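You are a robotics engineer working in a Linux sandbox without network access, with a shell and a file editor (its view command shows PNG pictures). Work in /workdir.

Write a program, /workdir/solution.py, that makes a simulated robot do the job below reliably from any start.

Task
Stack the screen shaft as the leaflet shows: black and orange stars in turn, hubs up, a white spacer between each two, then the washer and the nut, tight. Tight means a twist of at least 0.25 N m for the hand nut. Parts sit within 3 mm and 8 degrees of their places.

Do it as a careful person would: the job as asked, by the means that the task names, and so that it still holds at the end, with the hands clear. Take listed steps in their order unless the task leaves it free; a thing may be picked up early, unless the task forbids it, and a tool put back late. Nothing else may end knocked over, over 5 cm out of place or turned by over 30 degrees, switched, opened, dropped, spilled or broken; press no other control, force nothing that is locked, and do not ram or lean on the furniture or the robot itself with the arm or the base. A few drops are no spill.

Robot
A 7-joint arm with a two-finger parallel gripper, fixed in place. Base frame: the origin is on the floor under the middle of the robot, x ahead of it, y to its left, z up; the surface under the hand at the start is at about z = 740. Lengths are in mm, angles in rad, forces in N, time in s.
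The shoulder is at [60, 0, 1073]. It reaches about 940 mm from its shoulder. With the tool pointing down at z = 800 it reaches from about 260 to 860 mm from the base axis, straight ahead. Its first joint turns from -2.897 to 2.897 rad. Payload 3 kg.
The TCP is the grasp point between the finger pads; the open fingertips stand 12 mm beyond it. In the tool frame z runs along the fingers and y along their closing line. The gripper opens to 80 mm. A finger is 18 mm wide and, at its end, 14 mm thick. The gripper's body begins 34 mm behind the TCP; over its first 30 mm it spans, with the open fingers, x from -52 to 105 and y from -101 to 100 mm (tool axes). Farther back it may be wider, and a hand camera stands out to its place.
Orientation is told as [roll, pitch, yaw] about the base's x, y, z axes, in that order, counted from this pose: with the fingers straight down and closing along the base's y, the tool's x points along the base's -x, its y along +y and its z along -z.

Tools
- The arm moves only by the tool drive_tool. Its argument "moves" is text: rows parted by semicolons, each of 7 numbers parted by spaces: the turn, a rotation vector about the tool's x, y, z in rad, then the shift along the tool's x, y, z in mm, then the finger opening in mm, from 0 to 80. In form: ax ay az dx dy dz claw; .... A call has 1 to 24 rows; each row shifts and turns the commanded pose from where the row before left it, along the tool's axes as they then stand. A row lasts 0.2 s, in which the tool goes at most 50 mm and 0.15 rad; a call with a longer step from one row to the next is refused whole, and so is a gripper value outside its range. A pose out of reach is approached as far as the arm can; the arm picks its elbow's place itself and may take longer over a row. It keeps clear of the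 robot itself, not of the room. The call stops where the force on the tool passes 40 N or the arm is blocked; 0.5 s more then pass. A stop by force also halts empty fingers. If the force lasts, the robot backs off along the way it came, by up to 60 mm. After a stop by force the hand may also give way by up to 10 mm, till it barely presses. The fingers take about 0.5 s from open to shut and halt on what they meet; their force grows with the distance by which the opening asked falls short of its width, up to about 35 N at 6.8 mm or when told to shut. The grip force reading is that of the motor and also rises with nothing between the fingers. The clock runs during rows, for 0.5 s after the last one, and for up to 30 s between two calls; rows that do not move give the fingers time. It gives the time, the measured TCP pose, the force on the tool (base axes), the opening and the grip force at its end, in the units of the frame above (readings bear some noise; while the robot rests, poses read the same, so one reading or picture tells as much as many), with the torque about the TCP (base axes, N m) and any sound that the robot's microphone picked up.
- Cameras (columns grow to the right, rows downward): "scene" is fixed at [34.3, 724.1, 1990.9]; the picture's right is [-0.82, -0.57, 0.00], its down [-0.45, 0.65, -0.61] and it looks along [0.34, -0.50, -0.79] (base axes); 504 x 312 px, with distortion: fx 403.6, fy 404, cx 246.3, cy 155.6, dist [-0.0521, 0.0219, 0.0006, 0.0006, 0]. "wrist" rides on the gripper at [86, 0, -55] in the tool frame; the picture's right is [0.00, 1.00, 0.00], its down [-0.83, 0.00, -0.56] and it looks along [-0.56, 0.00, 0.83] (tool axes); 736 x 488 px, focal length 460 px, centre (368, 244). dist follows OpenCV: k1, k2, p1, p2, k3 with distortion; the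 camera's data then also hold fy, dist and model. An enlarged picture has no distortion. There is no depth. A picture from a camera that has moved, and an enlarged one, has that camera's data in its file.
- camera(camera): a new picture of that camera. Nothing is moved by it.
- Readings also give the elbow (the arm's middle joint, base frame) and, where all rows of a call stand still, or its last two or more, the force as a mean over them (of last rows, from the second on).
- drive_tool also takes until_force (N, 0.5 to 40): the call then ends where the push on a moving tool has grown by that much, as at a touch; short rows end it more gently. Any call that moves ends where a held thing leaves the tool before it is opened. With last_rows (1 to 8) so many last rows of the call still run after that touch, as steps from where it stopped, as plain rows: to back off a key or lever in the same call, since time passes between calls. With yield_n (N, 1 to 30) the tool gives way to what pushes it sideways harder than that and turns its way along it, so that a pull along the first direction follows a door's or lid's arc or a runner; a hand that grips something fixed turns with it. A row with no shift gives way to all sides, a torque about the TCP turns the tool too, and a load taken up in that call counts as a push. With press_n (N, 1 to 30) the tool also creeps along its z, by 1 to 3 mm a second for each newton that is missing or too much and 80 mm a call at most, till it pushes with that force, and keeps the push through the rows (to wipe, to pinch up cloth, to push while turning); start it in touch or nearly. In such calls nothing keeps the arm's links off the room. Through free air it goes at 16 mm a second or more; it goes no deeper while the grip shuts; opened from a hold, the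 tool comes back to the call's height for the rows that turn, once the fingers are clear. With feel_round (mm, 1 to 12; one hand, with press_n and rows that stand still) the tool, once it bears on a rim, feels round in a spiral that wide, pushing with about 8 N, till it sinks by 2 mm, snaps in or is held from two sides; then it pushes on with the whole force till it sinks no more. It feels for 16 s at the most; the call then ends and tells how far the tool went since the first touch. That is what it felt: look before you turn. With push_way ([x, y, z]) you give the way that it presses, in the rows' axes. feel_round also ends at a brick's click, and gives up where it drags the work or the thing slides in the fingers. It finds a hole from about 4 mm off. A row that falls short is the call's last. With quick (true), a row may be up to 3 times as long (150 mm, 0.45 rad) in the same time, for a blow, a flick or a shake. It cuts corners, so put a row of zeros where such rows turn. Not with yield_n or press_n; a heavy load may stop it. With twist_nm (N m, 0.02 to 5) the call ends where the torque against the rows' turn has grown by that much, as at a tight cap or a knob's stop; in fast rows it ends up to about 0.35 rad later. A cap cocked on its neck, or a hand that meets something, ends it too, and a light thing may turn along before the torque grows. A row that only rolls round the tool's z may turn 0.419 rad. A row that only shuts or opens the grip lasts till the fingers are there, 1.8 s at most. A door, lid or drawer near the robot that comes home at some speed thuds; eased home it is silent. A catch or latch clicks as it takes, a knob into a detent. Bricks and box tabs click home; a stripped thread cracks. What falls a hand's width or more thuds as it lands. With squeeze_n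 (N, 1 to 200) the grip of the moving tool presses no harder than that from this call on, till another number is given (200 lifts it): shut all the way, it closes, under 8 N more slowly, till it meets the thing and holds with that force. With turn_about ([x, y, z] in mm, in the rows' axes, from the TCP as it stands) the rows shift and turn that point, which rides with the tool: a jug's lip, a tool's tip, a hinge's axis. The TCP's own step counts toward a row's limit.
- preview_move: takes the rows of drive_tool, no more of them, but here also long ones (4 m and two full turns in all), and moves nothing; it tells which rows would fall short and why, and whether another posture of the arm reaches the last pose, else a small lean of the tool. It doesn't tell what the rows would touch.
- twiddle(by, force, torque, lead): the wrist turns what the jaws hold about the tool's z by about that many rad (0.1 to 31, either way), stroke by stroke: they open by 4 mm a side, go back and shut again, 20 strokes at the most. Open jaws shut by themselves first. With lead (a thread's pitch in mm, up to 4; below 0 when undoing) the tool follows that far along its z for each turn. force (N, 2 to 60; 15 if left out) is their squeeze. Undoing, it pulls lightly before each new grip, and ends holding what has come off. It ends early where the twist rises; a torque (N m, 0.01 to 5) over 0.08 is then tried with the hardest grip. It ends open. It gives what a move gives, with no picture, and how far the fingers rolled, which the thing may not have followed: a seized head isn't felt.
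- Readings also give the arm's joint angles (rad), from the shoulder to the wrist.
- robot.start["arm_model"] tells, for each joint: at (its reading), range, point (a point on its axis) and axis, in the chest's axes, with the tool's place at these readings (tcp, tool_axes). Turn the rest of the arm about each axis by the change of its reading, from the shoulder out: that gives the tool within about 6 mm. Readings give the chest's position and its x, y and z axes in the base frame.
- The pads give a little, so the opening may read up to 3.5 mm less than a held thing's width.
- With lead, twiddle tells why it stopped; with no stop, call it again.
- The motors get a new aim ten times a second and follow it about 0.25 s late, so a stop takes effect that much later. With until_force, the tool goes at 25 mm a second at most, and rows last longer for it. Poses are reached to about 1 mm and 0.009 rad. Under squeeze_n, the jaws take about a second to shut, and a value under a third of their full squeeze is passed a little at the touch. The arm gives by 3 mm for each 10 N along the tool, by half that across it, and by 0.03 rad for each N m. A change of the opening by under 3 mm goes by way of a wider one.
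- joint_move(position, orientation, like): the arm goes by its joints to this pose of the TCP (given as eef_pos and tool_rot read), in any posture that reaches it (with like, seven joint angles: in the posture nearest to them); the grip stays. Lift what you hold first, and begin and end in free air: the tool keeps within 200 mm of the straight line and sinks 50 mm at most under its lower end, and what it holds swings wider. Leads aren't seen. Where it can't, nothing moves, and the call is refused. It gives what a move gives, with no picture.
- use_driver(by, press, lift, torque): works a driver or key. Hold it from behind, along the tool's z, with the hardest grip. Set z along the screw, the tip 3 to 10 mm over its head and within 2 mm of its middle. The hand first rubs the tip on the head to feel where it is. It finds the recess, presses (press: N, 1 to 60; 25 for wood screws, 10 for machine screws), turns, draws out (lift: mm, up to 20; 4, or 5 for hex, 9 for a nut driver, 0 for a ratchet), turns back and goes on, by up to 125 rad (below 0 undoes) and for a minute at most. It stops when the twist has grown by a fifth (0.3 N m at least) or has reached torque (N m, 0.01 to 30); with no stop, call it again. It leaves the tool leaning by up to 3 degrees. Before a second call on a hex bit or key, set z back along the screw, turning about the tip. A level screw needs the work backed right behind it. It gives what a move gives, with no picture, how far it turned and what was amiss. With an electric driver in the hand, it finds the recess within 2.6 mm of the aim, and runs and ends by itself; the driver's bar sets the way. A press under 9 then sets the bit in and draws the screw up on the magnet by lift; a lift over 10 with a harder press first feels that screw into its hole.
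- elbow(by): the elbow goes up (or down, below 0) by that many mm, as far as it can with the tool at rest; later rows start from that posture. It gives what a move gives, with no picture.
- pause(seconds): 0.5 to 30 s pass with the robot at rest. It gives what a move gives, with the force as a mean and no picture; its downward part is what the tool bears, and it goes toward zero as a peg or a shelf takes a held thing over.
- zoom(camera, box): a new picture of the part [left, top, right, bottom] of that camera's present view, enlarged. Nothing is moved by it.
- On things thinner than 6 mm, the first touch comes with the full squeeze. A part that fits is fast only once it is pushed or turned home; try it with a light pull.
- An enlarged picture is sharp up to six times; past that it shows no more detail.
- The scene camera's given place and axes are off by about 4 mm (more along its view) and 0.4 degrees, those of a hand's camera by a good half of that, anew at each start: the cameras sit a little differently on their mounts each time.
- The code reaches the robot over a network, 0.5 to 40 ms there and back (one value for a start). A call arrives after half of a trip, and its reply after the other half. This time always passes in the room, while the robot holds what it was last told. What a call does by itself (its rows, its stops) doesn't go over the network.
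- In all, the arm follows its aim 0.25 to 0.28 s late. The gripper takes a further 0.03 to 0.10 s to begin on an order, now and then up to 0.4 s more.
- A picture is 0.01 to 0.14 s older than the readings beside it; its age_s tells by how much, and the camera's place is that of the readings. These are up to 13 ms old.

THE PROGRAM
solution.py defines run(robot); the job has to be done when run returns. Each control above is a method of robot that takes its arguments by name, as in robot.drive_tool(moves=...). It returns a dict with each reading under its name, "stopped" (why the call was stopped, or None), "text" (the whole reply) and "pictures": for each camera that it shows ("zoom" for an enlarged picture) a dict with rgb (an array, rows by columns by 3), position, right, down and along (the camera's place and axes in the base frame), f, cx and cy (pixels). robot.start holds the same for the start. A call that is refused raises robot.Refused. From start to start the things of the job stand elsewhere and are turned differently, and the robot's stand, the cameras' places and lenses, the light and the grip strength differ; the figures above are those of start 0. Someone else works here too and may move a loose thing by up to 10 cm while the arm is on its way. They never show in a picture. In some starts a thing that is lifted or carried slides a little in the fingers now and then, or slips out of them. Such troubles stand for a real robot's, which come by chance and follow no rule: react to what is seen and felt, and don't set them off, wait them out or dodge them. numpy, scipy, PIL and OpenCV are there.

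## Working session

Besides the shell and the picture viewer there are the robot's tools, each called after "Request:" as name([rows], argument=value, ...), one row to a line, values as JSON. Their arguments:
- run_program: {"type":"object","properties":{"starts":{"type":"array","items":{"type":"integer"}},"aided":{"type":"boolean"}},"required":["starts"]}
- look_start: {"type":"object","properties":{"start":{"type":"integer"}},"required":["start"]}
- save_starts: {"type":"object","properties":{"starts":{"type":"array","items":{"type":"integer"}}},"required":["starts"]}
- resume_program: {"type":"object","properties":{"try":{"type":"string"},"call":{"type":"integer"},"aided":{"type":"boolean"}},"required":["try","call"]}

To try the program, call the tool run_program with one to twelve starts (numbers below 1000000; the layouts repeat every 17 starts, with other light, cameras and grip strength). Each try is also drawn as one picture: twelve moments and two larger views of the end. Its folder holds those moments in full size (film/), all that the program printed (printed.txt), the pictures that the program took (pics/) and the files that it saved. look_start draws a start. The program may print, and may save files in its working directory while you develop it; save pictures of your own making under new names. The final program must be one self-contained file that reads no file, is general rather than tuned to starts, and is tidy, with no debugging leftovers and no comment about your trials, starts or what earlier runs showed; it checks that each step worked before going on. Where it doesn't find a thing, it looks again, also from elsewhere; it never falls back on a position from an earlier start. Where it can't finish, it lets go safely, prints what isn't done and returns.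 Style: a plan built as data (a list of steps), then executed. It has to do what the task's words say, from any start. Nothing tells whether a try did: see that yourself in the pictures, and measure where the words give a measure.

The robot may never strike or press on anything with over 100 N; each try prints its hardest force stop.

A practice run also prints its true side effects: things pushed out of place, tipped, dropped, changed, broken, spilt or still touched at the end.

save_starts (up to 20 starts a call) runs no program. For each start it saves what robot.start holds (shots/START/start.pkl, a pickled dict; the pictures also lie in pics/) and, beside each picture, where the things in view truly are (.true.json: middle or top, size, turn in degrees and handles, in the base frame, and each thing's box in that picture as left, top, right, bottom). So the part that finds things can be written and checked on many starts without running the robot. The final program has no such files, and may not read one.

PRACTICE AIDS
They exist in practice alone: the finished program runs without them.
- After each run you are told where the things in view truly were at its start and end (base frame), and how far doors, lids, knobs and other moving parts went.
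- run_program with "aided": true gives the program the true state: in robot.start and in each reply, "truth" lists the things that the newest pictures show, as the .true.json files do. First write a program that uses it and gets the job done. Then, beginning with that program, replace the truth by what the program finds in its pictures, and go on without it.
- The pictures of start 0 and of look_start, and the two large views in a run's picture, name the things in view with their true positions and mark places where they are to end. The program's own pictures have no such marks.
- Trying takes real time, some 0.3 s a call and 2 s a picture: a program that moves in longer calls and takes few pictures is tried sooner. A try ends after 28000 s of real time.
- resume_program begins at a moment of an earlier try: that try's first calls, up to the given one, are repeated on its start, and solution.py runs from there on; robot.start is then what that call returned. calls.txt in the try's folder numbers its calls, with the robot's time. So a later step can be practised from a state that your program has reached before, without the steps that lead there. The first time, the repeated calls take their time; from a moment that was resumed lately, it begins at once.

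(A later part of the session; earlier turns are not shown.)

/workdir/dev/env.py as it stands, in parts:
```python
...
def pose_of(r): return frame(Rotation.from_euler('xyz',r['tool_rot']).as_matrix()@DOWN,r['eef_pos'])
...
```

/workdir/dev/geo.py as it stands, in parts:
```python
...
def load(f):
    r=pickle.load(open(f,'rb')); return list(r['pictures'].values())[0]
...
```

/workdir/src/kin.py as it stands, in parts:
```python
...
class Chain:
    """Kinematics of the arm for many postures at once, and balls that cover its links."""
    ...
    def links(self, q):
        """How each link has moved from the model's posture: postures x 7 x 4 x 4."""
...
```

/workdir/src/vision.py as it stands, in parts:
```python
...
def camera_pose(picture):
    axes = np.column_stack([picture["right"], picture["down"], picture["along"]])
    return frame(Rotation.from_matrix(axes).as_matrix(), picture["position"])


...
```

```bash
cd /workdir; cat dev/lib1.py dev/env.py dev/t_survey.py dev/t_cal.py; cat solution.py | tail -60
```

```text
import numpy as np, pickle, cv2
from scipy.spatial.transform import Rotation as Rot
R0=np.diag([-1.,1,-1])
def rmat(rpy): return Rot.from_euler('xyz',rpy).as_matrix()@R0
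class Arm:
    def __init__(s,robot):
        s.r=robot; s.last=robot.start; s.grip=80; s.cp=s.p; s.cR=s.R
    @property
    def p(s): return np.array(s.last['eef_pos'],float)
    @property
    def R(s): return rmat(s.last['tool_rot'])
    def rep(s,tag):
        l=s.last
        extra=[x for x in l['text'].split('\n') if not x.startswith(('time','eef_pos','tool_rot','wrist_force','ft_torque','grip_','joint','elbow','chest'))]
        print(tag,'t',l['time'],l['eef_pos'],l['tool_rot'],'F',l['wrist_force'],'T',l['ft_torque'],'w',l['grip_width'],l['grip_force'],l['stopped'],extra)
    def go(s,p,rpy=(0,0,0),grip=None,step=45,rstep=0.14,hold=0,**kw):
        if grip is not None: s.grip=grip
        p0,Ra=s.cp,s.cR; Rb=rmat(rpy); d=np.array(p,float)-p0
        w=Rot.from_matrix(Ra.T@Rb).as_rotvec()
        n=max(1,int(np.ceil(max(np.linalg.norm(d)/step,np.linalg.norm(w)/rstep))))
        rows=[]
        for i in range(n):
            Ri=Ra@Rot.from_rotvec(w*i/n).as_matrix()
            rows.append(list(w/n)+list(Ri.T@d/n)+[s.grip])
        rows+= [[0]*6+[s.grip]]*hold
        s.cp,s.cR=np.array(p,float),Rb
        for k in range(0,len(rows),24):
            s.last=s.r.drive_tool(moves='; '.join(' '.join('%.5f'%v for v in r) for r in rows[k:k+24]),**kw)
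            if s.last['stopped']:
                s.cp,s.cR=s.p,s.R; break
        s.rep('go %s %s'%(np.round(p,1),np.round(rpy,3)))
        return s.last
    def rows(s,txt,**kw):
        s.last=s.r.drive_tool(moves=txt,**kw); s.rep('rows')
    def jaw(s,w,n=1,**kw):
        s.grip=w; s.last=s.r.drive_tool(moves='; '.join(['0 0 0 0 0 0 %g'%w]*n),**kw); s.rep('jaw %g'%w)
    def shot(s,name,cam='wrist',box=None):
        r=s.r.camera(camera=cam) if box is None else s.r.zoom(camera=cam,box=box)
        pic=r['pictures'][cam if box is None else 'zoom']
        pickle.dump(r,open(name+'.pkl','wb'))
        cv2.imwrite(name+'.png',pic['rgb'][:,:,::-1])
        s.truth=r.get('truth')
        return pic
import pickle,time,sys,glob
for f in ['head','base','shapes','kin','vision']: exec(compile(open(f'/workdir/src/{f}.py').read(),f,'exec'))
np.set_printoptions(precision=2,suppress=True,linewidth=200)
def pose_of(r): return frame(Rotation.from_euler('xyz',r['tool_rot']).as_matrix()@DOWN,r['eef_pos'])
def draw(view,items,k=2,gain=1.0):
    im=cv2.resize(np.clip(view.rgb[:,:,::-1]*gain*(0.6+0.4*view.free[...,None]),0,255).astype('u1'),None,fx=k,fy=k,interpolation=cv2.INTER_CUBIC)
    for shape,pose in items:
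        s=view.in_sight(shape,pose)
        for (u,v),w in zip(view.project(apply(pose,shape.points[s])),shape.weights[s]):
            cv2.circle(im,(int((u+.5)*k),int((v+.5)*k)),1,(0,0,255) if w>=1 else (255,255,0),-1)
    return im
exec(open('/workdir/dev/env.py').read())
def kind_of(t):
    n=t['name']
    if 'screen star' in n: return BLACK if t['size'][0]<128 else ORANGE
    return {'star spacer':SPACER,'end washer':WASHER,'hand nut':NUT}.get(n)
for s in map(int,sys.argv[1:]):
    d=pickle.load(open(f'runs/007_start{s}/survey.pkl','rb')); st=d['start']
    lens=Lens(pose_of(st),st['pictures']['wrist'])
    views=[View(l['pic'],lens,80) for l in d['log']]
    t0=time.time(); stand=find_stand(views[:3],740); t1=time.time(); leaf=find_leaflet(views[:3],740); t2=time.time()
    found=[]
    for v in views[:3]:
        for k in KINDS:
            for p,sup in find_parts(v,k,740): found.append((k,p,sup))
    t3=time.time()
    found.sort(key=lambda f:-f[2]); things=[]
    for k,p,sup in found:
        if all(np.linalg.norm(p[:3,3]-q[:3,3])>30 for _,q,_ in things): things.append((k,p,sup))
    poses=calibrate(lens,views,[(STAND,stand)]+[(k.shape,p) for k,p,_ in things]); t4=time.time()
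    print(s,'stand',poses[0][:3,3],round(np.degrees(yaw_of(poses[0])),2),'leaf',leaf[:2,3],round(np.degrees(yaw_of(leaf)),1),'n',len(found),len(things),'t',np.diff([t0,t1,t2,t3,t4]).round(1),'lens',lens.error[:3,3],Rotation.from_matrix(lens.error[:3,:3]).as_rotvec(degrees=True))
    out=[]
    for (k,p0,sup),p in zip(things,poses[1:]):
        tr=min((t for t in st['truth'] if kind_of(t) is k),key=lambda t:np.linalg.norm(p[:2,3]-t['centre'][:2]))
        out.append('%s %.2f (%.1f %.1f %.0f)'%(k.name[:2],sup,*(p[:2,3]-tr['centre'][:2]),np.degrees(wrap(yaw_of(p)-np.radians(tr['yaw']),k.period)) if k.period else 0))
    print('    ',' '.join(out))
    cv2.imwrite('dev/v1.png',draw(views[4],[(STAND,poses[0])]+[(k.shape,p) for (k,_,_),p in zip(things,poses[1:])]))
exec(open('/workdir/dev/env.py').read())
def kind_of(t):
    n=t['name']
    if 'screen star' in n: return BLACK if t['size'][0]<128 else ORANGE
    return {'star spacer':SPACER,'end washer':WASHER,'hand nut':NUT}.get(n)
d=pickle.load(open('runs/008_start5/survey.pkl','rb')); st=d['start']
lens=Lens(pose_of(st),st['pictures']['wrist'])
logs=[l for i,l in enumerate(d['log']) if i not in (3,4,8,9)]
views=[View(l['pic'],lens,80) for l in logs]
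things=[(STAND,upright(590,50,740))]+[(kind_of(t).shape,upright(*t['centre'][:2],740,np.radians(t['yaw']))) for t in st['truth'] if kind_of(t)]
shapes,poses0=zip(*things)
ms0=[]
for i,v in enumerate(views):
    for k,(sh,p) in enumerate(things):
        if v.in_sight(sh,p)[sh.weights>=1].mean()<0.4: continue
        q=search(v,sh,p,level(8,0.02),600); q,sup=refine([v],sh,q,level(3,0.02))
        if sup>0.5: ms0.append((i,k,Match(v,sh,q,2.5)))
print(len(ms0))
for name,sv,ext in (('rigid',(0,)*6,0),('rigid+f',(0,)*6,1),('loose',(.6,.6,.6,.002,.002,.002),0),('loose+f',(.6,.6,.6,.002,.002,.002),1),('rot',(0,0,0,.002,.002,.002),0),('trans',(.6,.6,.6,0,0,0),0)):
    nv=len(views); spread=np.concatenate([(3,3,3,.006,.006,.006,3,0.01*ext,0.02*ext)]+[(3,3,.1)]*len(things)+[sv]*nv)
    X=np.zeros(len(spread)); ms=ms0
    def unpack(x):
        P=[shifted(p@upright(a,b,0,c),x[6]*UP) for p,(a,b,c) in zip(poses0,x[9:9+3*len(things)].reshape(-1,3))]
        C=[nudged(v.given@nudged(np.eye(4),x[:6]),e) for v,e in zip(views,x[9+3*len(things):].reshape(-1,6))]
        return P,C
    def mis(x):
        P,C=unpack(x); out=[]
        for i,k,m in ms:
            L=apply(np.linalg.inv(C[i])@P[k],m.points); n=L[:,:2]/L[:,2:]
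            px=m.view.centre+m.view.f*(1+x[7])*n*(1+x[8]*(n*n).sum(1,keepdims=True))
            out.append((px*m.normals).sum(1)-m.places)
        return np.concatenate(out)
    w=np.concatenate([m.weights*(m.rank>=1) for _,_,m in ms])
    free=np.flatnonzero(spread)
    for tol in (3,1,.5,.5):
        r=mis(X); J=np.array([(mis(X+0.01*spread*(np.arange(len(X))==j))-r)/0.01 for j in free])
        W=J*w/(1+(r/tol)**2)
        X[free]-=spread[free]*np.linalg.solve(W@J.T+np.eye(len(free)),W@r+X[free]/spread[free])
    r=mis(X); P,C=unpack(X)
    print(name,'mad %.3f'%np.median(abs(r[w>.5])),'lens',X[:3],np.degrees(X[3:6]),'z',X[6].round(2),'f,k',X[7:9]*100,'stand',P[0][:2,3],'mean part err',X[9:9+3*len(things)].reshape(-1,3)[1:,:2].std(0))
    if name=='loose':
        for e,l,v in zip(X[9+3*len(things):].reshape(-1,6),logs,views): print('   ',e[:3],np.degrees(e[3:]))
        for k in range(len(things)):
            rr=np.concatenate([m.misfit(P[k],C[i])[(m.weights>.5)&(m.rank>=1)] for i,kk,m in ms if kk==k]); print(k,shapes[k].height,'%.2f %.2f'%(np.median(rr),np.median(abs(rr))),end=' | ')
        print()
import numpy as np, pickle, cv2
from scipy.spatial.transform import Rotation as Rot
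R0=np.diag([-1.,1,-1])
def rmat(rpy): return Rot.from_euler('xyz',rpy).as_matrix()@R0
class Arm:
    def __init__(s,robot):
        s.r=robot; s.last=robot.start; s.grip=80; s.cp=s.p; s.cR=s.R
    @property
    def p(s): return np.array(s.last['eef_pos'],float)
    @property
    def R(s): return rmat(s.last['tool_rot'])
    def rep(s,tag):
        l=s.last
        extra=[x for x in l['text'].split('\n') if not x.startswith(('time','eef_pos','tool_rot','wrist_force','ft_torque','grip_','joint','elbow','chest'))]
        print(tag,'t',l['time'],l['eef_pos'],l['tool_rot'],'F',l['wrist_force'],'T',l['ft_torque'],'w',l['grip_width'],l['grip_force'],l['stopped'],extra)
    def go(s,p,rpy=(0,0,0),grip=None,step=45,rstep=0.14,hold=0,**kw):
        if grip is not None: s.grip=grip
        p0,Ra=s.cp,s.cR; Rb=rmat(rpy); d=np.array(p,float)-p0
        w=Rot.from_matrix(Ra.T@Rb).as_rotvec()
        n=max(1,int(np.ceil(max(np.linalg.norm(d)/step,np.linalg.norm(w)/rstep))))
        rows=[]
        for i in range(n):
            Ri=Ra@Rot.from_rotvec(w*i/n).as_matrix()
            rows.append(list(w/n)+list(Ri.T@d/n)+[s.grip])
        rows+= [[0]*6+[s.grip]]*hold
        s.cp,s.cR=np.array(p,float),Rb
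        for k in range(0,len(rows),24):
            s.last=s.r.drive_tool(moves='; '.join(' '.join('%.5f'%v for v in r) for r in rows[k:k+24]),**kw)
            if s.last['stopped']:
                s.cp,s.cR=s.p,s.R; break
        s.rep('go %s %s'%(np.round(p,1),np.round(rpy,3)))
        return s.last
    def rows(s,txt,**kw):
        s.last=s.r.drive_tool(moves=txt,**kw); s.rep('rows')
    def jaw(s,w,n=1,**kw):
        s.grip=w; s.last=s.r.drive_tool(moves='; '.join(['0 0 0 0 0 0 %g'%w]*n),**kw); s.rep('jaw %g'%w)
    def shot(s,name,cam='wrist',box=None):
        r=s.r.camera(camera=cam) if box is None else s.r.zoom(camera=cam,box=box)
        pic=r['pictures'][cam if box is None else 'zoom']
        pickle.dump(r,open(name+'.pkl','wb'))
        cv2.imwrite(name+'.png',pic['rgb'][:,:,::-1])
        s.truth=r.get('truth')
        return pic
def run(robot):
    a=Arm(robot); a.rep=lambda t:None
    log=[]
    def snap():
        r=robot.camera(camera='wrist'); log.append(dict(pic=r['pictures']['wrist'],last={k:v for k,v in a.last.items() if k!='truth'}))
    def rest():
        a.last=robot.pause(seconds=1.5)
    for az in (-0.62,0,0.62):
        a.go([60+415*np.cos(az),415*np.sin(az),1270],(0,0.2,az),hold=2); rest(); snap()
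    S=np.array([590,50,900.])
    for yaw,lean in ((0,0.55),(1.57,0.0),(3.14,0.0),(1.57,0.55),(0,-0.1),(-1.57,0.1)):
        R=rmat((0,lean,yaw)); c=S-R@np.array([-0.5623,0,0.8269])*260; p=c-R@np.array([86,0,-55.])
        a.go(p,(0,lean,yaw),hold=2)
        if lean==0.55:
            snap(); a.last=robot.pause(seconds=0.5); snap()
        rest(); snap()
    pickle.dump(dict(start=robot.start,log=log),open('survey.pkl','wb'))
```

View /workdir/start0/pics/000_scene.png

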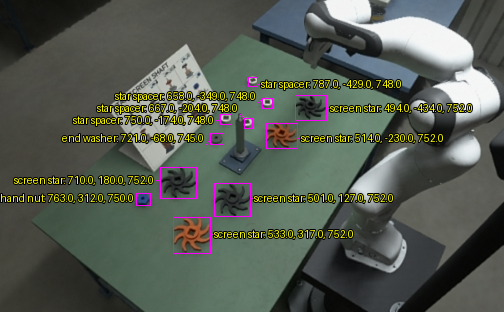

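```bash
cd /workdir; python -c "
import json
for t in json.load(open('shots/0/pics/000_scene.true.json')): print(t)
" | cut -c1-400; ls runs/005_start0 runs/005_start0/pics; cat runs/005_start0/calls.txt | cut -c1-200 | head -50
```

```text
time_s
things
runs/005_start0:
b1_above.pkl
b1_above.png
b1_at.pkl
b1_at.png
b1_done.pkl
b1_done.png
b1_gripped.pkl
b1_gripped.png
b1_in.pkl
b1_in.png
b1_lift.pkl
b1_lift.png
b1_over.pkl
b1_over.png
b1_rel.pkl
b1_rel.png
b1_stud.pkl
b1_stud.png
calls.txt
film
film.png
pics
printed.txt
s1_above.pkl
s1_above.png
s1_at.pkl
s1_at.png
s1_done.pkl
s1_done.png
s1_gripped.pkl
s1_gripped.png
s1_in.pkl
s1_in.png
s1_lift.pkl
s1_lift.png
s1_over.pkl
s1_over.png
s1_rel.pkl
s1_rel.png
s1_stud.pkl
s1_stud.png
solution.py

runs/005_start0/pics:
000_scene.json
000_scene.png
000_wrist.json
000_wrist.png
003_wrist.json
003_wrist.png
007_wrist.json
007_wrist.png
009_wrist.json
009_wrist.png
011_wrist.json
011_wrist.png
015_wrist.json
015_wrist.png
017_wrist.json
017_wrist.png
020_wrist.json
020_wrist.png
022_wrist.json
022_wrist.png
024_wrist.json
024_wrist.png
028_wrist.json
028_wrist.png
031_wrist.json
031_wrist.png
033_wrist.json
033_wrist.png
035_wrist.json
035_wrist.png
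039_wrist.json
039_wrist.png
041_wrist.json
041_wrist.png
044_wrist.json
044_wrist.png
046_wrist.json
046_wrist.png
048_wrist.json
048_wrist.png
1 2.6 s drive_tool
2 4.5 s drive_tool
3 4.5 s camera
4 5.7 s drive_tool
5 7.0 s drive_tool
6 7.0 s camera
7 8.2 s drive_tool
8 8.2 s camera
9 9.4 s drive_tool
10 9.4 s camera
11 11.0 s drive_tool
12 12.9 s drive_tool
13 12.9 s camera
14 15.5 s drive_tool
15 15.5 s camera
16 18.5 s drive_tool
17 18.5 s camera
18 19.9 s drive_tool
19 19.9 s camera
20 21.1 s drive_tool
21 21.1 s camera
22 23.0 s drive_tool
23 24.9 s drive_tool
24 24.9 s camera
25 26.2 s drive_tool
26 27.4 s drive_tool
27 27.4 s camera
28 28.8 s drive_tool
29 28.8 s camera
30 29.8 s drive_tool
31 29.8 s camera
32 31.5 s drive_tool
33 33.7 s drive_tool
34 33.7 s camera
35 36.1 s drive_tool
36 36.1 s camera
37 37.3 s drive_tool
38 37.3 s camera
39 38.9 s drive_tool
40 38.9 s camera
41 39.9 s drive_tool
42 39.9 s camera
```

```bash
cd /workdir; python -c "
import cv2,numpy as np
n=['b1_at','b1_over','b1_stud','b1_done','s1_at','s1_over','s1_stud','s1_done']
ims=[cv2.resize(cv2.imread(f'runs/005_start0/{k}.png'),None,fx=.66,fy=.66) for k in n]
cv2.imwrite('dev/v1.png',np.vstack([np.hstack(ims[:4]),np.hstack(ims[4:])]))
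"; python -c "
import json
for t in json.load(open('/workdir/shots/0/pics/000_scene.true.json'))['things']: print(t)
" | cut -c1-300; cat runs/005_start0/printed.txt | cut -c1-220 | head -40
```

```text
{'name': 'screen star', 'centre': [501.0, 127.0, 752.0], 'size': [125.0, 126.0, 24.0], 'yaw': -73.0, 'tilt': 0, 'foot_top_z': [740.0, 764.0], 'box': [214, 183, 250, 216]}
{'name': 'star spacer', 'centre': [750.0, -174.0, 748.0], 'size': [44.0, 44.0, 16.0], 'yaw': -60.0, 'tilt': 0, 'foot_top_z': [740.0, 756.0], 'box': [220, 114, 231, 124]}
{'name': 'screen star', 'centre': [514.0, -230.0, 752.0], 'size': [131.0, 131.0, 24.0], 'yaw': -83.0, 'tilt': 0, 'foot_top_z': [740.0, 764.0], 'box': [266, 123, 297, 148]}
{'name': 'star spacer', 'centre': [667.0, -204.0, 748.0], 'size': [44.0, 44.0, 16.0], 'yaw': -134.0, 'tilt': 0, 'foot_top_z': [740.0, 756.0], 'box': [244, 118, 252, 128]}
{'name': 'screen star', 'centre': [494.0, -434.0, 752.0], 'size': [125.0, 126.0, 24.0], 'yaw': -90.0, 'tilt': 0, 'foot_top_z': [740.0, 764.0], 'box': [295, 95, 326, 120]}
{'name': 'star spacer', 'centre': [658.0, -349.0, 748.0], 'size': [44.0, 44.0, 16.0], 'yaw': -57.0, 'tilt': 0, 'foot_top_z': [740.0, 756.0], 'box': [262, 98, 272, 108]}
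{'name': 'screen star', 'centre': [533.0, 317.0, 752.0], 'size': [131.0, 131.0, 24.0], 'yaw': -76.0, 'tilt': 0, 'foot_top_z': [740.0, 764.0], 'box': [173, 217, 210, 253]}
{'name': 'star spacer', 'centre': [787.0, -429.0, 748.0], 'size': [44.0, 44.0, 16.0], 'yaw': -121.0, 'tilt': 0, 'foot_top_z': [740.0, 756.0], 'box': [248, 77, 257, 86]}
{'name': 'screen star', 'centre': [710.0, 180.0, 752.0], 'size': [125.0, 126.0, 24.0], 'yaw': -40.0, 'tilt': 0, 'foot_top_z': [740.0, 764.0], 'box': [160, 167, 196, 198]}
{'name': 'end washer', 'centre': [721.0, -68.0, 745.0], 'size': [50.0, 50.0, 10.0], 'yaw': -63.0, 'tilt': 0, 'foot_top_z': [740.0, 750.0], 'box': [210, 133, 223, 144]}
{'name': 'hand nut', 'centre': [763.0, 312.0, 750.0], 'size': [46.0, 40.0, 20.0], 'yaw': -85.0, 'tilt': 0, 'foot_top_z': [740.0, 760.0], 'box': [136, 193, 150, 205]}
[{'name': 'screen star', 'centre': [501.0, 127.0, 752.0], 'size': [125.0, 126.0, 24.0], 'yaw': -73.0, 'tilt': 0, 'foot_top_z': [740.0, 764.0]}, {'name': 'star spacer', 'centre': [750.0, -174.0, 748.0], 'size': [44.0, 44.
go [ 501  127 1050] [0.    0.    0.297] t 2.6 [499.2, 127.3, 1048.1] [-0.005, 0.002, 0.295] F [0.2, 0.6, -0.8] T [-0.04, -0.03, 0.02] w 70.1 0.1 None []
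go [501 127 820] [0.    0.    0.297] t 4.5 [501.2, 127.7, 819.4] [-0.002, 0.0, 0.297] F [-0.4, 0.5, 0.4] T [0.01, -0.02, 0.0] w 70.1 0.0 None []
go [501 127 776] [0.    0.    0.297] t 5.7 [501.8, 127.3, 775.2] [-0.002, 0.0, 0.297] F [0.2, 0.1, 0.1] T [0.01, -0.02, 0.01] w 70.1 0.0 None []
go [501 127 766] [0.    0.    0.297] t 7.0 [501.0, 126.5, 765.9] [-0.002, 0.0, 0.297] F [-0.3, -0.3, -0.1] T [-0.01, -0.02, -0.02] w 70.1 0.1 None []
jaw 0 t 8.2 [501.1, 126.5, 765.5] [-0.002, -0.002, 0.297] F [0.1, 0.5, -0.4] T [-0.06, -0.05, 0.01] w 45.1 35.0 None ['mean force: [0.2, -0.01, 0.35]']
go [501 127 806] [0.    0.    0.297] t 9.4 [500.9, 127.5, 805.3] [0.0, -0.002, 0.297] F [0.8, -0.1, -1.2] T [0.01, 0.0, -0.03] w 45.1 34.7 None []
go [ 501  127 1030] [0.    0.    0.297] t 11.0 [501.0, 126.0, 1027.0] [0.0, 0.0, 0.297] F [0.4, -0.2, -0.9] T [0.0, 0.0, 0.0] w 45.1 35.0 None []
go [ 591.3  -49.7 1030. ] [0 0 0] t 12.9 [591.7, -50.7, 1030.5] [0.0, 0.004, 0.002] F [0.0, 0.6, -0.3] T [0.0, 0.04, 0.03] w 45.1 35.1 None ['mean force: [-0.23, -0.53, -0.66]']
go [591.3 -49.7 990. ] [0 0 0] t 15.5 [590.9, -50.1, 991.4] [0.0, 0.004, 0.002] F [0.2, 0.0, -1.3] T [-0.01, -0.01, 0.01] w 45.1 35.3 None ['mean force: [0.4, 0.24, -1.05]']
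go [591.3 -49.7 955. ] [0 0 0] t 18.5 [590.5, -49.8, 955.3] [0.0, 0.002, 0.002] F [-1.1, -0.8, -0.6] T [-0.02, -0.01, -0.03] w 45.1 35.2 None []
jaw 60 t 19.9 [590.5, -49.8, 955.3] [0.0, 0.002, 0.002] F [0.5, -0.6, -0.3] T [-0.01, -0.01, -0.02] w 60.1 0.1 None ['mean force: [-0.02, -0.02, -0.27]', 'heard: thud']
go [ 591.3  -49.7 1050. ] [0 0 0] t 21.1 [590.6, -49.2, 1051.7] [0.0, 0.002, 0.002] F [-0.9, 0.1, 0.1] T [-0.01, 0.0, -0.01] w 60.1 0.1 None []
go [ 667 -204 1050] [ 0.     0.    -0.768] t 23.0 [666.5, -202.4, 1049.7] [0.004, 0.004, -0.77] F [-0.4, 0.8, 0.8] T [-0.02, 0.03, 0.0] w 70.3 0.1 None []
go [ 667 -204  820] [ 0.     0.    -0.768] t 24.9 [665.8, -204.1, 821.5] [0.0, -0.002, -0.766] F [0.1, -0.3, 0.8] T [-0.02, -0.01, -0.02] w 70.3 0.0 None []
go [ 667 -204  765] [ 0.     0.    -0.768] t 26.2 [666.5, -207.8, 789.6] [-0.002, 0.0, -0.773] F [-0.8, -0.6, -0.7] T [0.06, 0.01, -0.03] w 70.3 0.2 stopped in row 3: the arm was blocked; the commanded pose is now the me
go [ 667 -204  755] [ 0.     0.    -0.768] t 27.4 [666.9, -209.2, 784.3] [0.0, -0.003, -0.777] F [0.4, 1.8, -0.7] T [-0.13, 0.05, 0.03] w 70.3 0.0 stopped in row 4: the arm was blocked (forearm on something outside); the
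jaw 0 t 28.8 [667.6, -208.9, 784.8] [0.002, -0.004, -0.775] F [0.0, 0.3, 0.3] T [0.0, -0.02, -0.01] w 0.1 27.2 None ['mean force: [0.2, -0.22, 0.0]', 'the forearm leant on something, up to 8 N', 'stops so far: 2']
go [ 667 -204  795] [ 0.     0.    -0.768] t 29.8 [667.0, -208.1, 789.5] [0.004, -0.004, -0.779] F [-0.8, 0.4, -0.1] T [-0.03, 0.0, 0.05] w 0.1 27.4 stopped in row 1: the arm was blocked; the commanded pose is now the me
go [ 667 -204 1030] [ 0.     0.    -0.768] t 31.5 [665.2, -203.2, 1028.7] [-0.004, 0.002, -0.766] F [0.4, -0.5, -0.2] T [0.01, 0.01, 0.02] w 0.1 27.2 None ['the forearm leant on something, up to 6 N', 'stops so far: 3']
go [ 591.3  -49.7 1030. ] [0 0 0] t 33.7 [591.9, -48.8, 1030.3] [-0.002, -0.002, 0.002] F [-0.3, 0.0, -0.2] T [-0.01, 0.0, 0.01] w 0.1 26.9 None ['mean force: [-0.19, 0.44, 0.08]', 'stops so far: 3']
go [591.3 -49.7 990. ] [0 0 0] t 36.1 [591.1, -49.3, 994.5] [-0.002, -0.002, 0.0] F [-0.3, 0.0, 0.6] T [-0.02, -0.02, 0.0] w 0.1 27.5 stopped in row 5: the force on the tool changed by as much as was asked; the commanded
go [591.3 -49.7 955. ] [0 0 0] t 37.3 [591.1, -49.3, 994.5] [-0.002, 0.0, 0.0] F [-0.8, 0.1, 0.2] T [0.03, 0.03, 0.04] w 0.1 27.4 stopped in row 3: the force on the tool changed by as much as was asked; the commanded pos
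jaw 60 t 38.9 [591.3, -49.4, 994.5] [-0.002, -0.002, 0.002] F [-1.2, 0.6, -0.4] T [0.02, -0.01, -0.02] w 59.9 0.1 None ['mean force: [-0.05, 0.09, 0.11]', 'stops so far: 3']
go [ 591.3  -49.7 1050. ] [0 0 0] t 39.9 [589.7, -50.1, 1048.7] [-0.002, -0.002, 0.002] F [0.5, -0.4, -0.8] T [0.02, 0.03, -0.01] w 59.9 0.0 None ['stops so far: 3']
```

View /workdir/dev/v1.png

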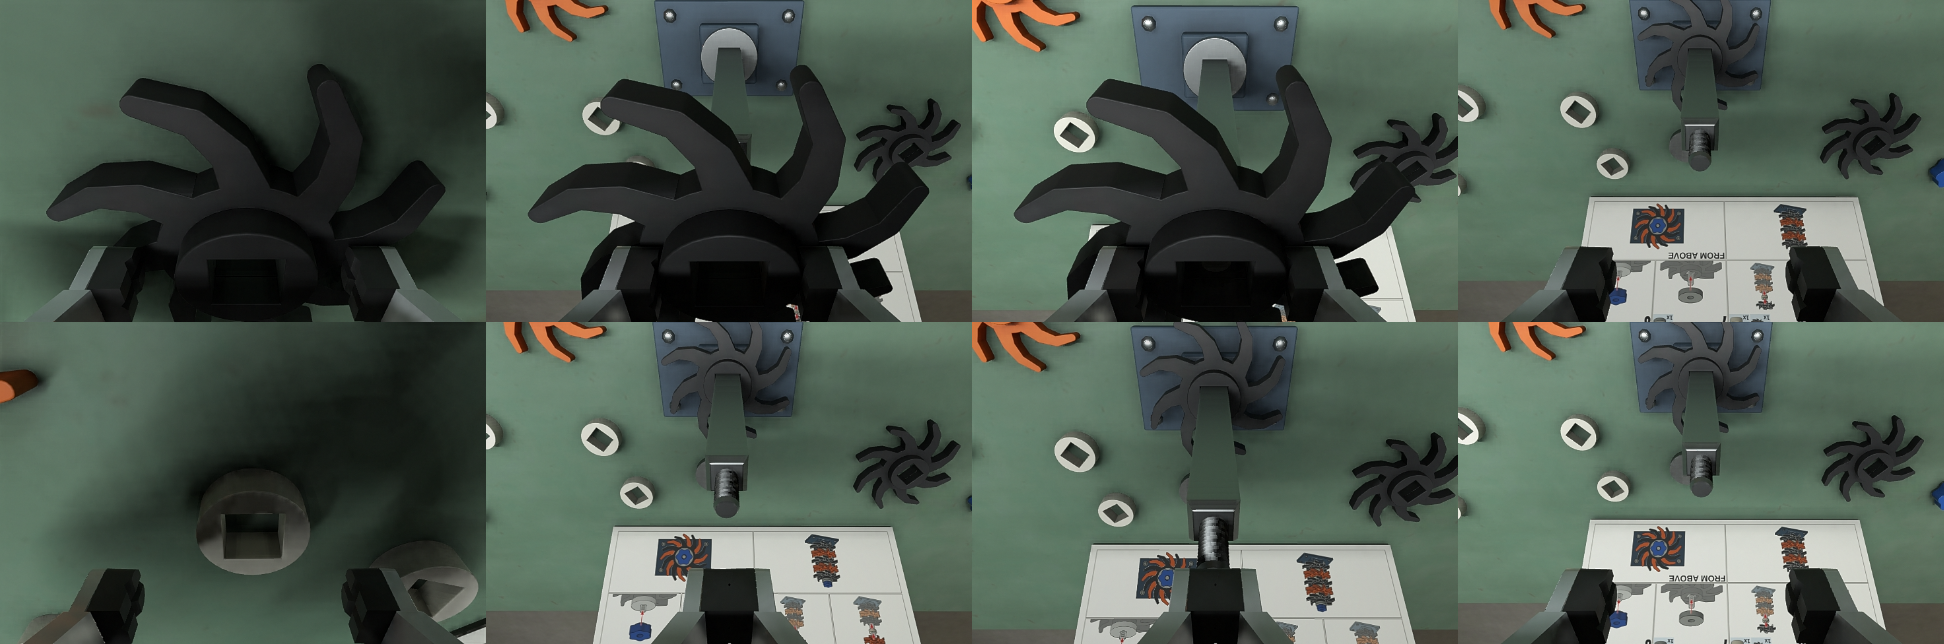

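```bash
cd /workdir; cat dev/geo2.py | head -60; python -c "
import pickle
s=pickle.load(open('shots/0/start.pkl','rb'))
print(s.keys()); print(s['arm_model'])
"; cat dev/ov.py
```

```text
import sys; sys.path.insert(0,'dev')
from geo import *
D='runs/006_start0/'
a,b,c=[load(D+n+'.pkl') for n in ['lfa','lfb','lfc']]
print('foot -y',tri([(a,173,254),(b,175,125),(c,340,93)]))
print('foot +y',tri([(a,402,91),(b,559,125),(c,565,255)]))
print('top -y',tri([(a,222,465),(c,222,384)]))
print('top +y',tri([(a,522,384),(c,518,463)]))
print('rear',onz(a,492,192,740),onz(c,247,195,740))
def rect(p,c,z,half,res):
    g=np.arange(-half,half,res)+res/2
    X,Y=np.meshgrid(c[0]+g,c[1]+g)
    d=np.stack([X,Y,np.full_like(X,z)],-1)-p['position']
    u=p['cx']+p['f']*(d@p['right'])/(d@p['along']);v=p['cy']+p['f']*(d@p['down'])/(d@p['along'])
    return cv2.remap(p['rgb'],u.astype('f4'),v.astype('f4'),cv2.INTER_CUBIC)[:,:,::-1].copy()
o=load('runs/004_start0/so_topz.pkl'); k=load('runs/004_start0/sb_topz.pkl'); n=load(D+'nubz.pkl')
ims=[rect(o,(514,-230),752,70,0.2),rect(k,(501,127),752,70,0.2),rect(n,(763,312),760,28,0.08),rect(load(D+'waaz.pkl'),(721,-68),750,28,0.08)]
for im in ims:
    for t in range(0,700,50):
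        im[t,::4]=255; im[::4,t]=255
cv2.imwrite('dev/v1.png',np.vstack([np.hstack(ims[:2]),np.hstack(ims[2:])]))
dict_keys(['stopped', 'text', 'time', 'eef_pos', 'tool_rot', 'wrist_force', 'ft_torque', 'grip_width', 'grip_force', 'joint angles', 'elbow', 'chest position', 'chest axes', 'pictures', 'arm_model'])
{'at': [-0.27629, -0.40893, -0.29356, 2.21639, -0.11921, 1.32034, -0.51732], 'range': [[-2.86234, 2.86234], [-1.72788, 1.72788], [-2.86234, 2.86234], [0.10472, 3.03687], [-2.86234, 2.86234], [-0.57596, 3.12414], [-3.64774, 2.07694]], 'point': [[60.0, 0.0, 0.0], [60.0, 0.0, 0.0], [-60.9, 34.3, 289.9], [2.3, -8.5, 321.3], [338.5, -211.0, 305.4], [338.5, -211.0, 305.4], [414.9, -254.5, 198.4]], 'axis': [[0.0, 0.0, 1.0], [0.2727, 0.9621, 0.0], [-0.3825, 0.1084, 0.9176], [0.5166, 0.8485, 0.1151], [0.842, -0.479, -0.2481], [0.4944, 0.8692, -0.0001], [-0.0002, 0.0, -1.0]], 'slides': [False, False, False, False, False, False, False], 'tcp': [414.9, -254.5, 98.4], 'tool_axes': [[-1.0, -0.0001, 0.0002], [-0.0001, 1.0, 0.0], [-0.0002, 0.0, -1.0]]}
import numpy as np,cv2,pickle
from scipy.spatial.transform import Rotation
exec(open('src/base.py').read()); exec(open('src/kin.py').read())
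s=pickle.load(open('shots/0/start.pkl','rb')); ch=Chain(s)
print({k:len(v) for k,v in ch.balls.items()})
ims=[]; Y=[0,-1,1,2.2]; q=np.array([[0.136, 0.291, 0.356, 2.377, -0.209, 0.501, 0.665]]); print((ch.links(q)[:,6]@ch.tool)[0].round(3))
for i in range(4):
    r=pickle.load(open('runs/006_start0/arm%d.pkl'%i,'rb')); 
    if i==0: print(r.keys())
    p=r['pictures']['zoom']
    for y in np.linspace(([0]+Y)[i],Y[i],12): q,_=ch.follow(q,tool_pose([500,250,850],y)[None],2)
    print(q.round(3))
    c,rad=ch.cover(q); d=c[0]-p['position']; z=d@p['along']
    im=cv2.resize(p['rgb'][:,:,::-1],None,fx=1.5,fy=1.5); m=np.zeros(im.shape[:2],'u1')
    for dd,zz,rr in zip(d,z,rad):
        cv2.circle(m,(int(1.5*(p['cx']+p['f']*dd@p['right']/zz)),int(1.5*(p['cy']+p['f']*dd@p['down']/zz))),int(1.5*p['f']*rr/zz),1,-1)
    im[cv2.morphologyEx(m,cv2.MORPH_GRADIENT,np.ones((2,2)))>0]=(0,0,255); ims.append(im)
cv2.imwrite('dev/v1.png',np.vstack([np.hstack(ims[i:i+2]) for i in (0,2)]))
# the blocked posture
for P in ([666.5,-207.8,789.6],[665.8,-204.1,821.5]):
  for q1 in (0,-0.3,-0.6):
    q,ok=ch.follow(np.array([[q1,0.6,-0.3-q1,1.9,0,0.7,0.5]]),tool_pose(P,-0.77)[None],20)
    c,rad=ch.cover(q); h=np.hypot(c[0,:,0]-590.5,c[0,:,1]+50); dz=np.maximum(0,c[0,:,2]-984)
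    print(q.round(2),ok,(np.hypot(np.maximum(h-6,0),dz)-rad).min())

for y in np.linspace(0,1,24): q,_=ch.follow(q,tool_pose([500,250,850+200*y],2.2*(1-y))[None],2)
print(q.round(3),'robot: [-0.213, -0.136, 0.714, 2.246, 0.103, 0.998, 0.442]')
q=np.array([[-1.005, -0.681, 1.349, 2.199, 0.712, 1.216, -0.007]])
for y in np.linspace(0,1,6): q,_=ch.follow(q,tool_pose([500,250,1050-200*y])[None],2)
print(q.round(3),'robot: [-1.388, -0.742, 1.941, 2.302, 1.021, 0.831, -0.166]')
```

```bash
cd /workdir; cat > dev/t2.py <<'E'
exec(open('/workdir/dev/env.py').read())
d=pickle.load(open('runs/008_start5/survey.pkl','rb'))
for l in [dict(pic=d['start']['pictures']['wrist'],last=d['start'])]+d['log']:
    m=np.linalg.inv(pose_of(l['last']))@camera_pose(l['pic']); 
    ch=Chain(d['start']); fk=(ch.links(np.array([l['last']['joint angles']]))[:,6]@ch.tool)[0]
    m2=np.linalg.inv(fk)@camera_pose(l['pic'])
    print(m[:3,3],Rotation.from_matrix(m[:3,:3]).as_euler('xyz',degrees=True),'fk',m2[:3,3],Rotation.from_matrix(m2[:3,:3]).as_euler('xyz',degrees=True),l['pic']['position'],l['pic']['along'])
import json
for s in range(17):
    T=json.load(open(f'shots/{s}/pics/000_scene.true.json'))['things']
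    print(s,sorted([(int(np.hypot(t['centre'][0]-60,t['centre'][1])),t['name'][-4:]) for t in T if 'centre' in t])[::-1][:5],len(T))
E
python dev/t2.py
```

```text
[ 85.3   -0.01 -55.2 ] [-34.05   0.05  89.96] fk [ 85.38  -0.67 -54.71] [-34.01   0.01  90.07] [ 445.4   22.4 1205.1] [ 0.56 -0.   -0.83]
[ 85.28   0.24 -54.93] [-34.09   0.    90.08] fk [ 85.37   0.36 -54.95] [-34.02  -0.05  89.96] [ 336.1 -198.1 1337.7] [ 0.31 -0.22 -0.92]
[ 85.18   0.09 -54.9 ] [-34.05   0.04  90.04] fk [ 85.48   0.29 -54.66] [-34.02  -0.    89.96] [ 399.9   -0.9 1337.3] [ 0.38  0.   -0.92]
[ 85.52  -0.41 -55.02] [-34.09   0.08  89.93] fk [ 85.15  -0.42 -54.81] [-34.14   0.09  89.95] [ 336.1  198.2 1339.3] [ 0.32  0.22 -0.92]
[ 85.66   0.2  -54.92] [-34.07   0.07  89.95] fk [ 85.69  -0.07 -55.04] [-34.18   0.03  89.93] [ 576.1   53.7 1161.1] [ 0.05 -0.   -1.  ]
[ 85.65   0.1  -54.92] [-34.09   0.07  89.93] fk [ 86.    -0.13 -55.03] [-34.09   0.01  90.03] [ 576.1   53.5 1161.1] [ 0.05 -0.   -1.  ]
[ 85.66   0.2  -54.92] [-34.09   0.07  89.92] fk [ 86.    -0.03 -55.03] [-34.09   0.01  90.02] [ 576.1   53.6 1161.1] [ 0.05 -0.   -1.  ]
[ 85.49  -0.17 -54.9 ] [-34.29   0.14  89.99] fk [ 86.63  -0.19 -54.48] [-34.24   0.16  90.01] [ 590.3  -97.8 1115.8] [-0.    0.56 -0.83]
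[ 85.67   0.16 -55.04] [-34.29  -0.09  89.99] fk [ 85.92   1.01 -55.94] [-34.26  -0.01  90.09] [ 735.1   49.9 1116.3] [-0.56  0.   -0.83]
[ 85.64  -0.47 -54.78] [-34.23   0.15  89.92] fk [ 85.71  -0.57 -54.83] [-34.28   0.09  89.86] [ 589.7   37.5 1158.7] [ 0.    0.04 -1.  ]
[ 85.72  -0.47 -54.73] [-34.24   0.15  89.9 ] fk [ 85.79  -0.5  -54.78] [-34.29   0.09  89.94] [ 589.8   37.4 1158.7] [ 0.    0.04 -1.  ]
[ 85.72  -0.47 -54.73] [-34.25   0.15  89.9 ] fk [ 85.79  -0.5  -54.78] [-34.29   0.08  89.94] [ 589.8   37.4 1158.7] [ 0.    0.04 -1.  ]
[ 85.15  -0.39 -54.71] [-34.1    0.02  89.96] fk [ 84.91  -0.33 -54.92] [-34.16   0.11  90.1 ] [ 423.4   49.1 1100.4] [ 0.64  0.   -0.77]
[ 85.37   0.13 -54.81] [-34.15  -0.12  89.96] fk [ 86.07  -0.09 -55.8 ] [-34.17  -0.05  89.86] [ 588.8  174.2 1128.7] [-0.   -0.48 -0.88]
0 [(844, 'acer'), (769, ' nut'), (711, 'acer'), (692, 'acer'), (674, 'star')] 11
1 [(822, ' nut'), (705, 'acer'), (687, 'star'), (686, 'acer'), (678, 'sher')] 11
2 [(794, 'acer'), (756, ' nut'), (716, 'acer'), (654, 'sher'), (641, 'star')] 11
3 [(873, 'acer'), (824, ' nut'), (779, 'acer'), (771, 'acer'), (751, 'sher')] 11
4 [(830, 'acer'), (826, 'acer'), (797, 'sher'), (795, 'acer'), (791, ' nut')] 11
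5 [(819, ' nut'), (776, 'acer'), (715, 'star'), (692, 'acer'), (645, 'acer')] 11
6 [(827, 'acer'), (718, 'acer'), (704, ' nut'), (695, 'acer'), (669, 'sher')] 11
7 [(838, 'acer'), (796, 'star'), (758, 'acer'), (726, 'acer'), (707, 'sher')] 11
8 [(842, 'acer'), (806, ' nut'), (749, 'acer'), (713, 'star'), (707, 'sher')] 11
9 [(882, 'acer'), (866, 'acer'), (745, ' nut'), (737, 'acer'), (698, 'sher')] 11
10 [(793, ' nut'), (792, 'sher'), (791, 'acer'), (788, 'acer'), (756, 'acer')] 11
11 [(825, 'star'), (823, ' nut'), (774, 'acer'), (757, 'acer'), (740, 'sher')] 11
12 [(775, ' nut'), (741, 'acer'), (714, 'star'), (709, 'acer'), (688, 'sher')] 11
13 [(867, 'acer'), (788, ' nut'), (744, 'sher'), (740, 'star'), (719, 'acer')] 11
14 [(751, 'acer'), (737, 'star'), (734, 'acer'), (701, 'sher'), (652, 'acer')] 11
15 [(883, ' nut'), (798, 'acer'), (765, 'acer'), (748, 'acer'), (743, 'star')] 11
16 [(752, 'star'), (714, 'acer'), (668, 'acer'), (658, 'acer'), (651, ' nut')] 11
```

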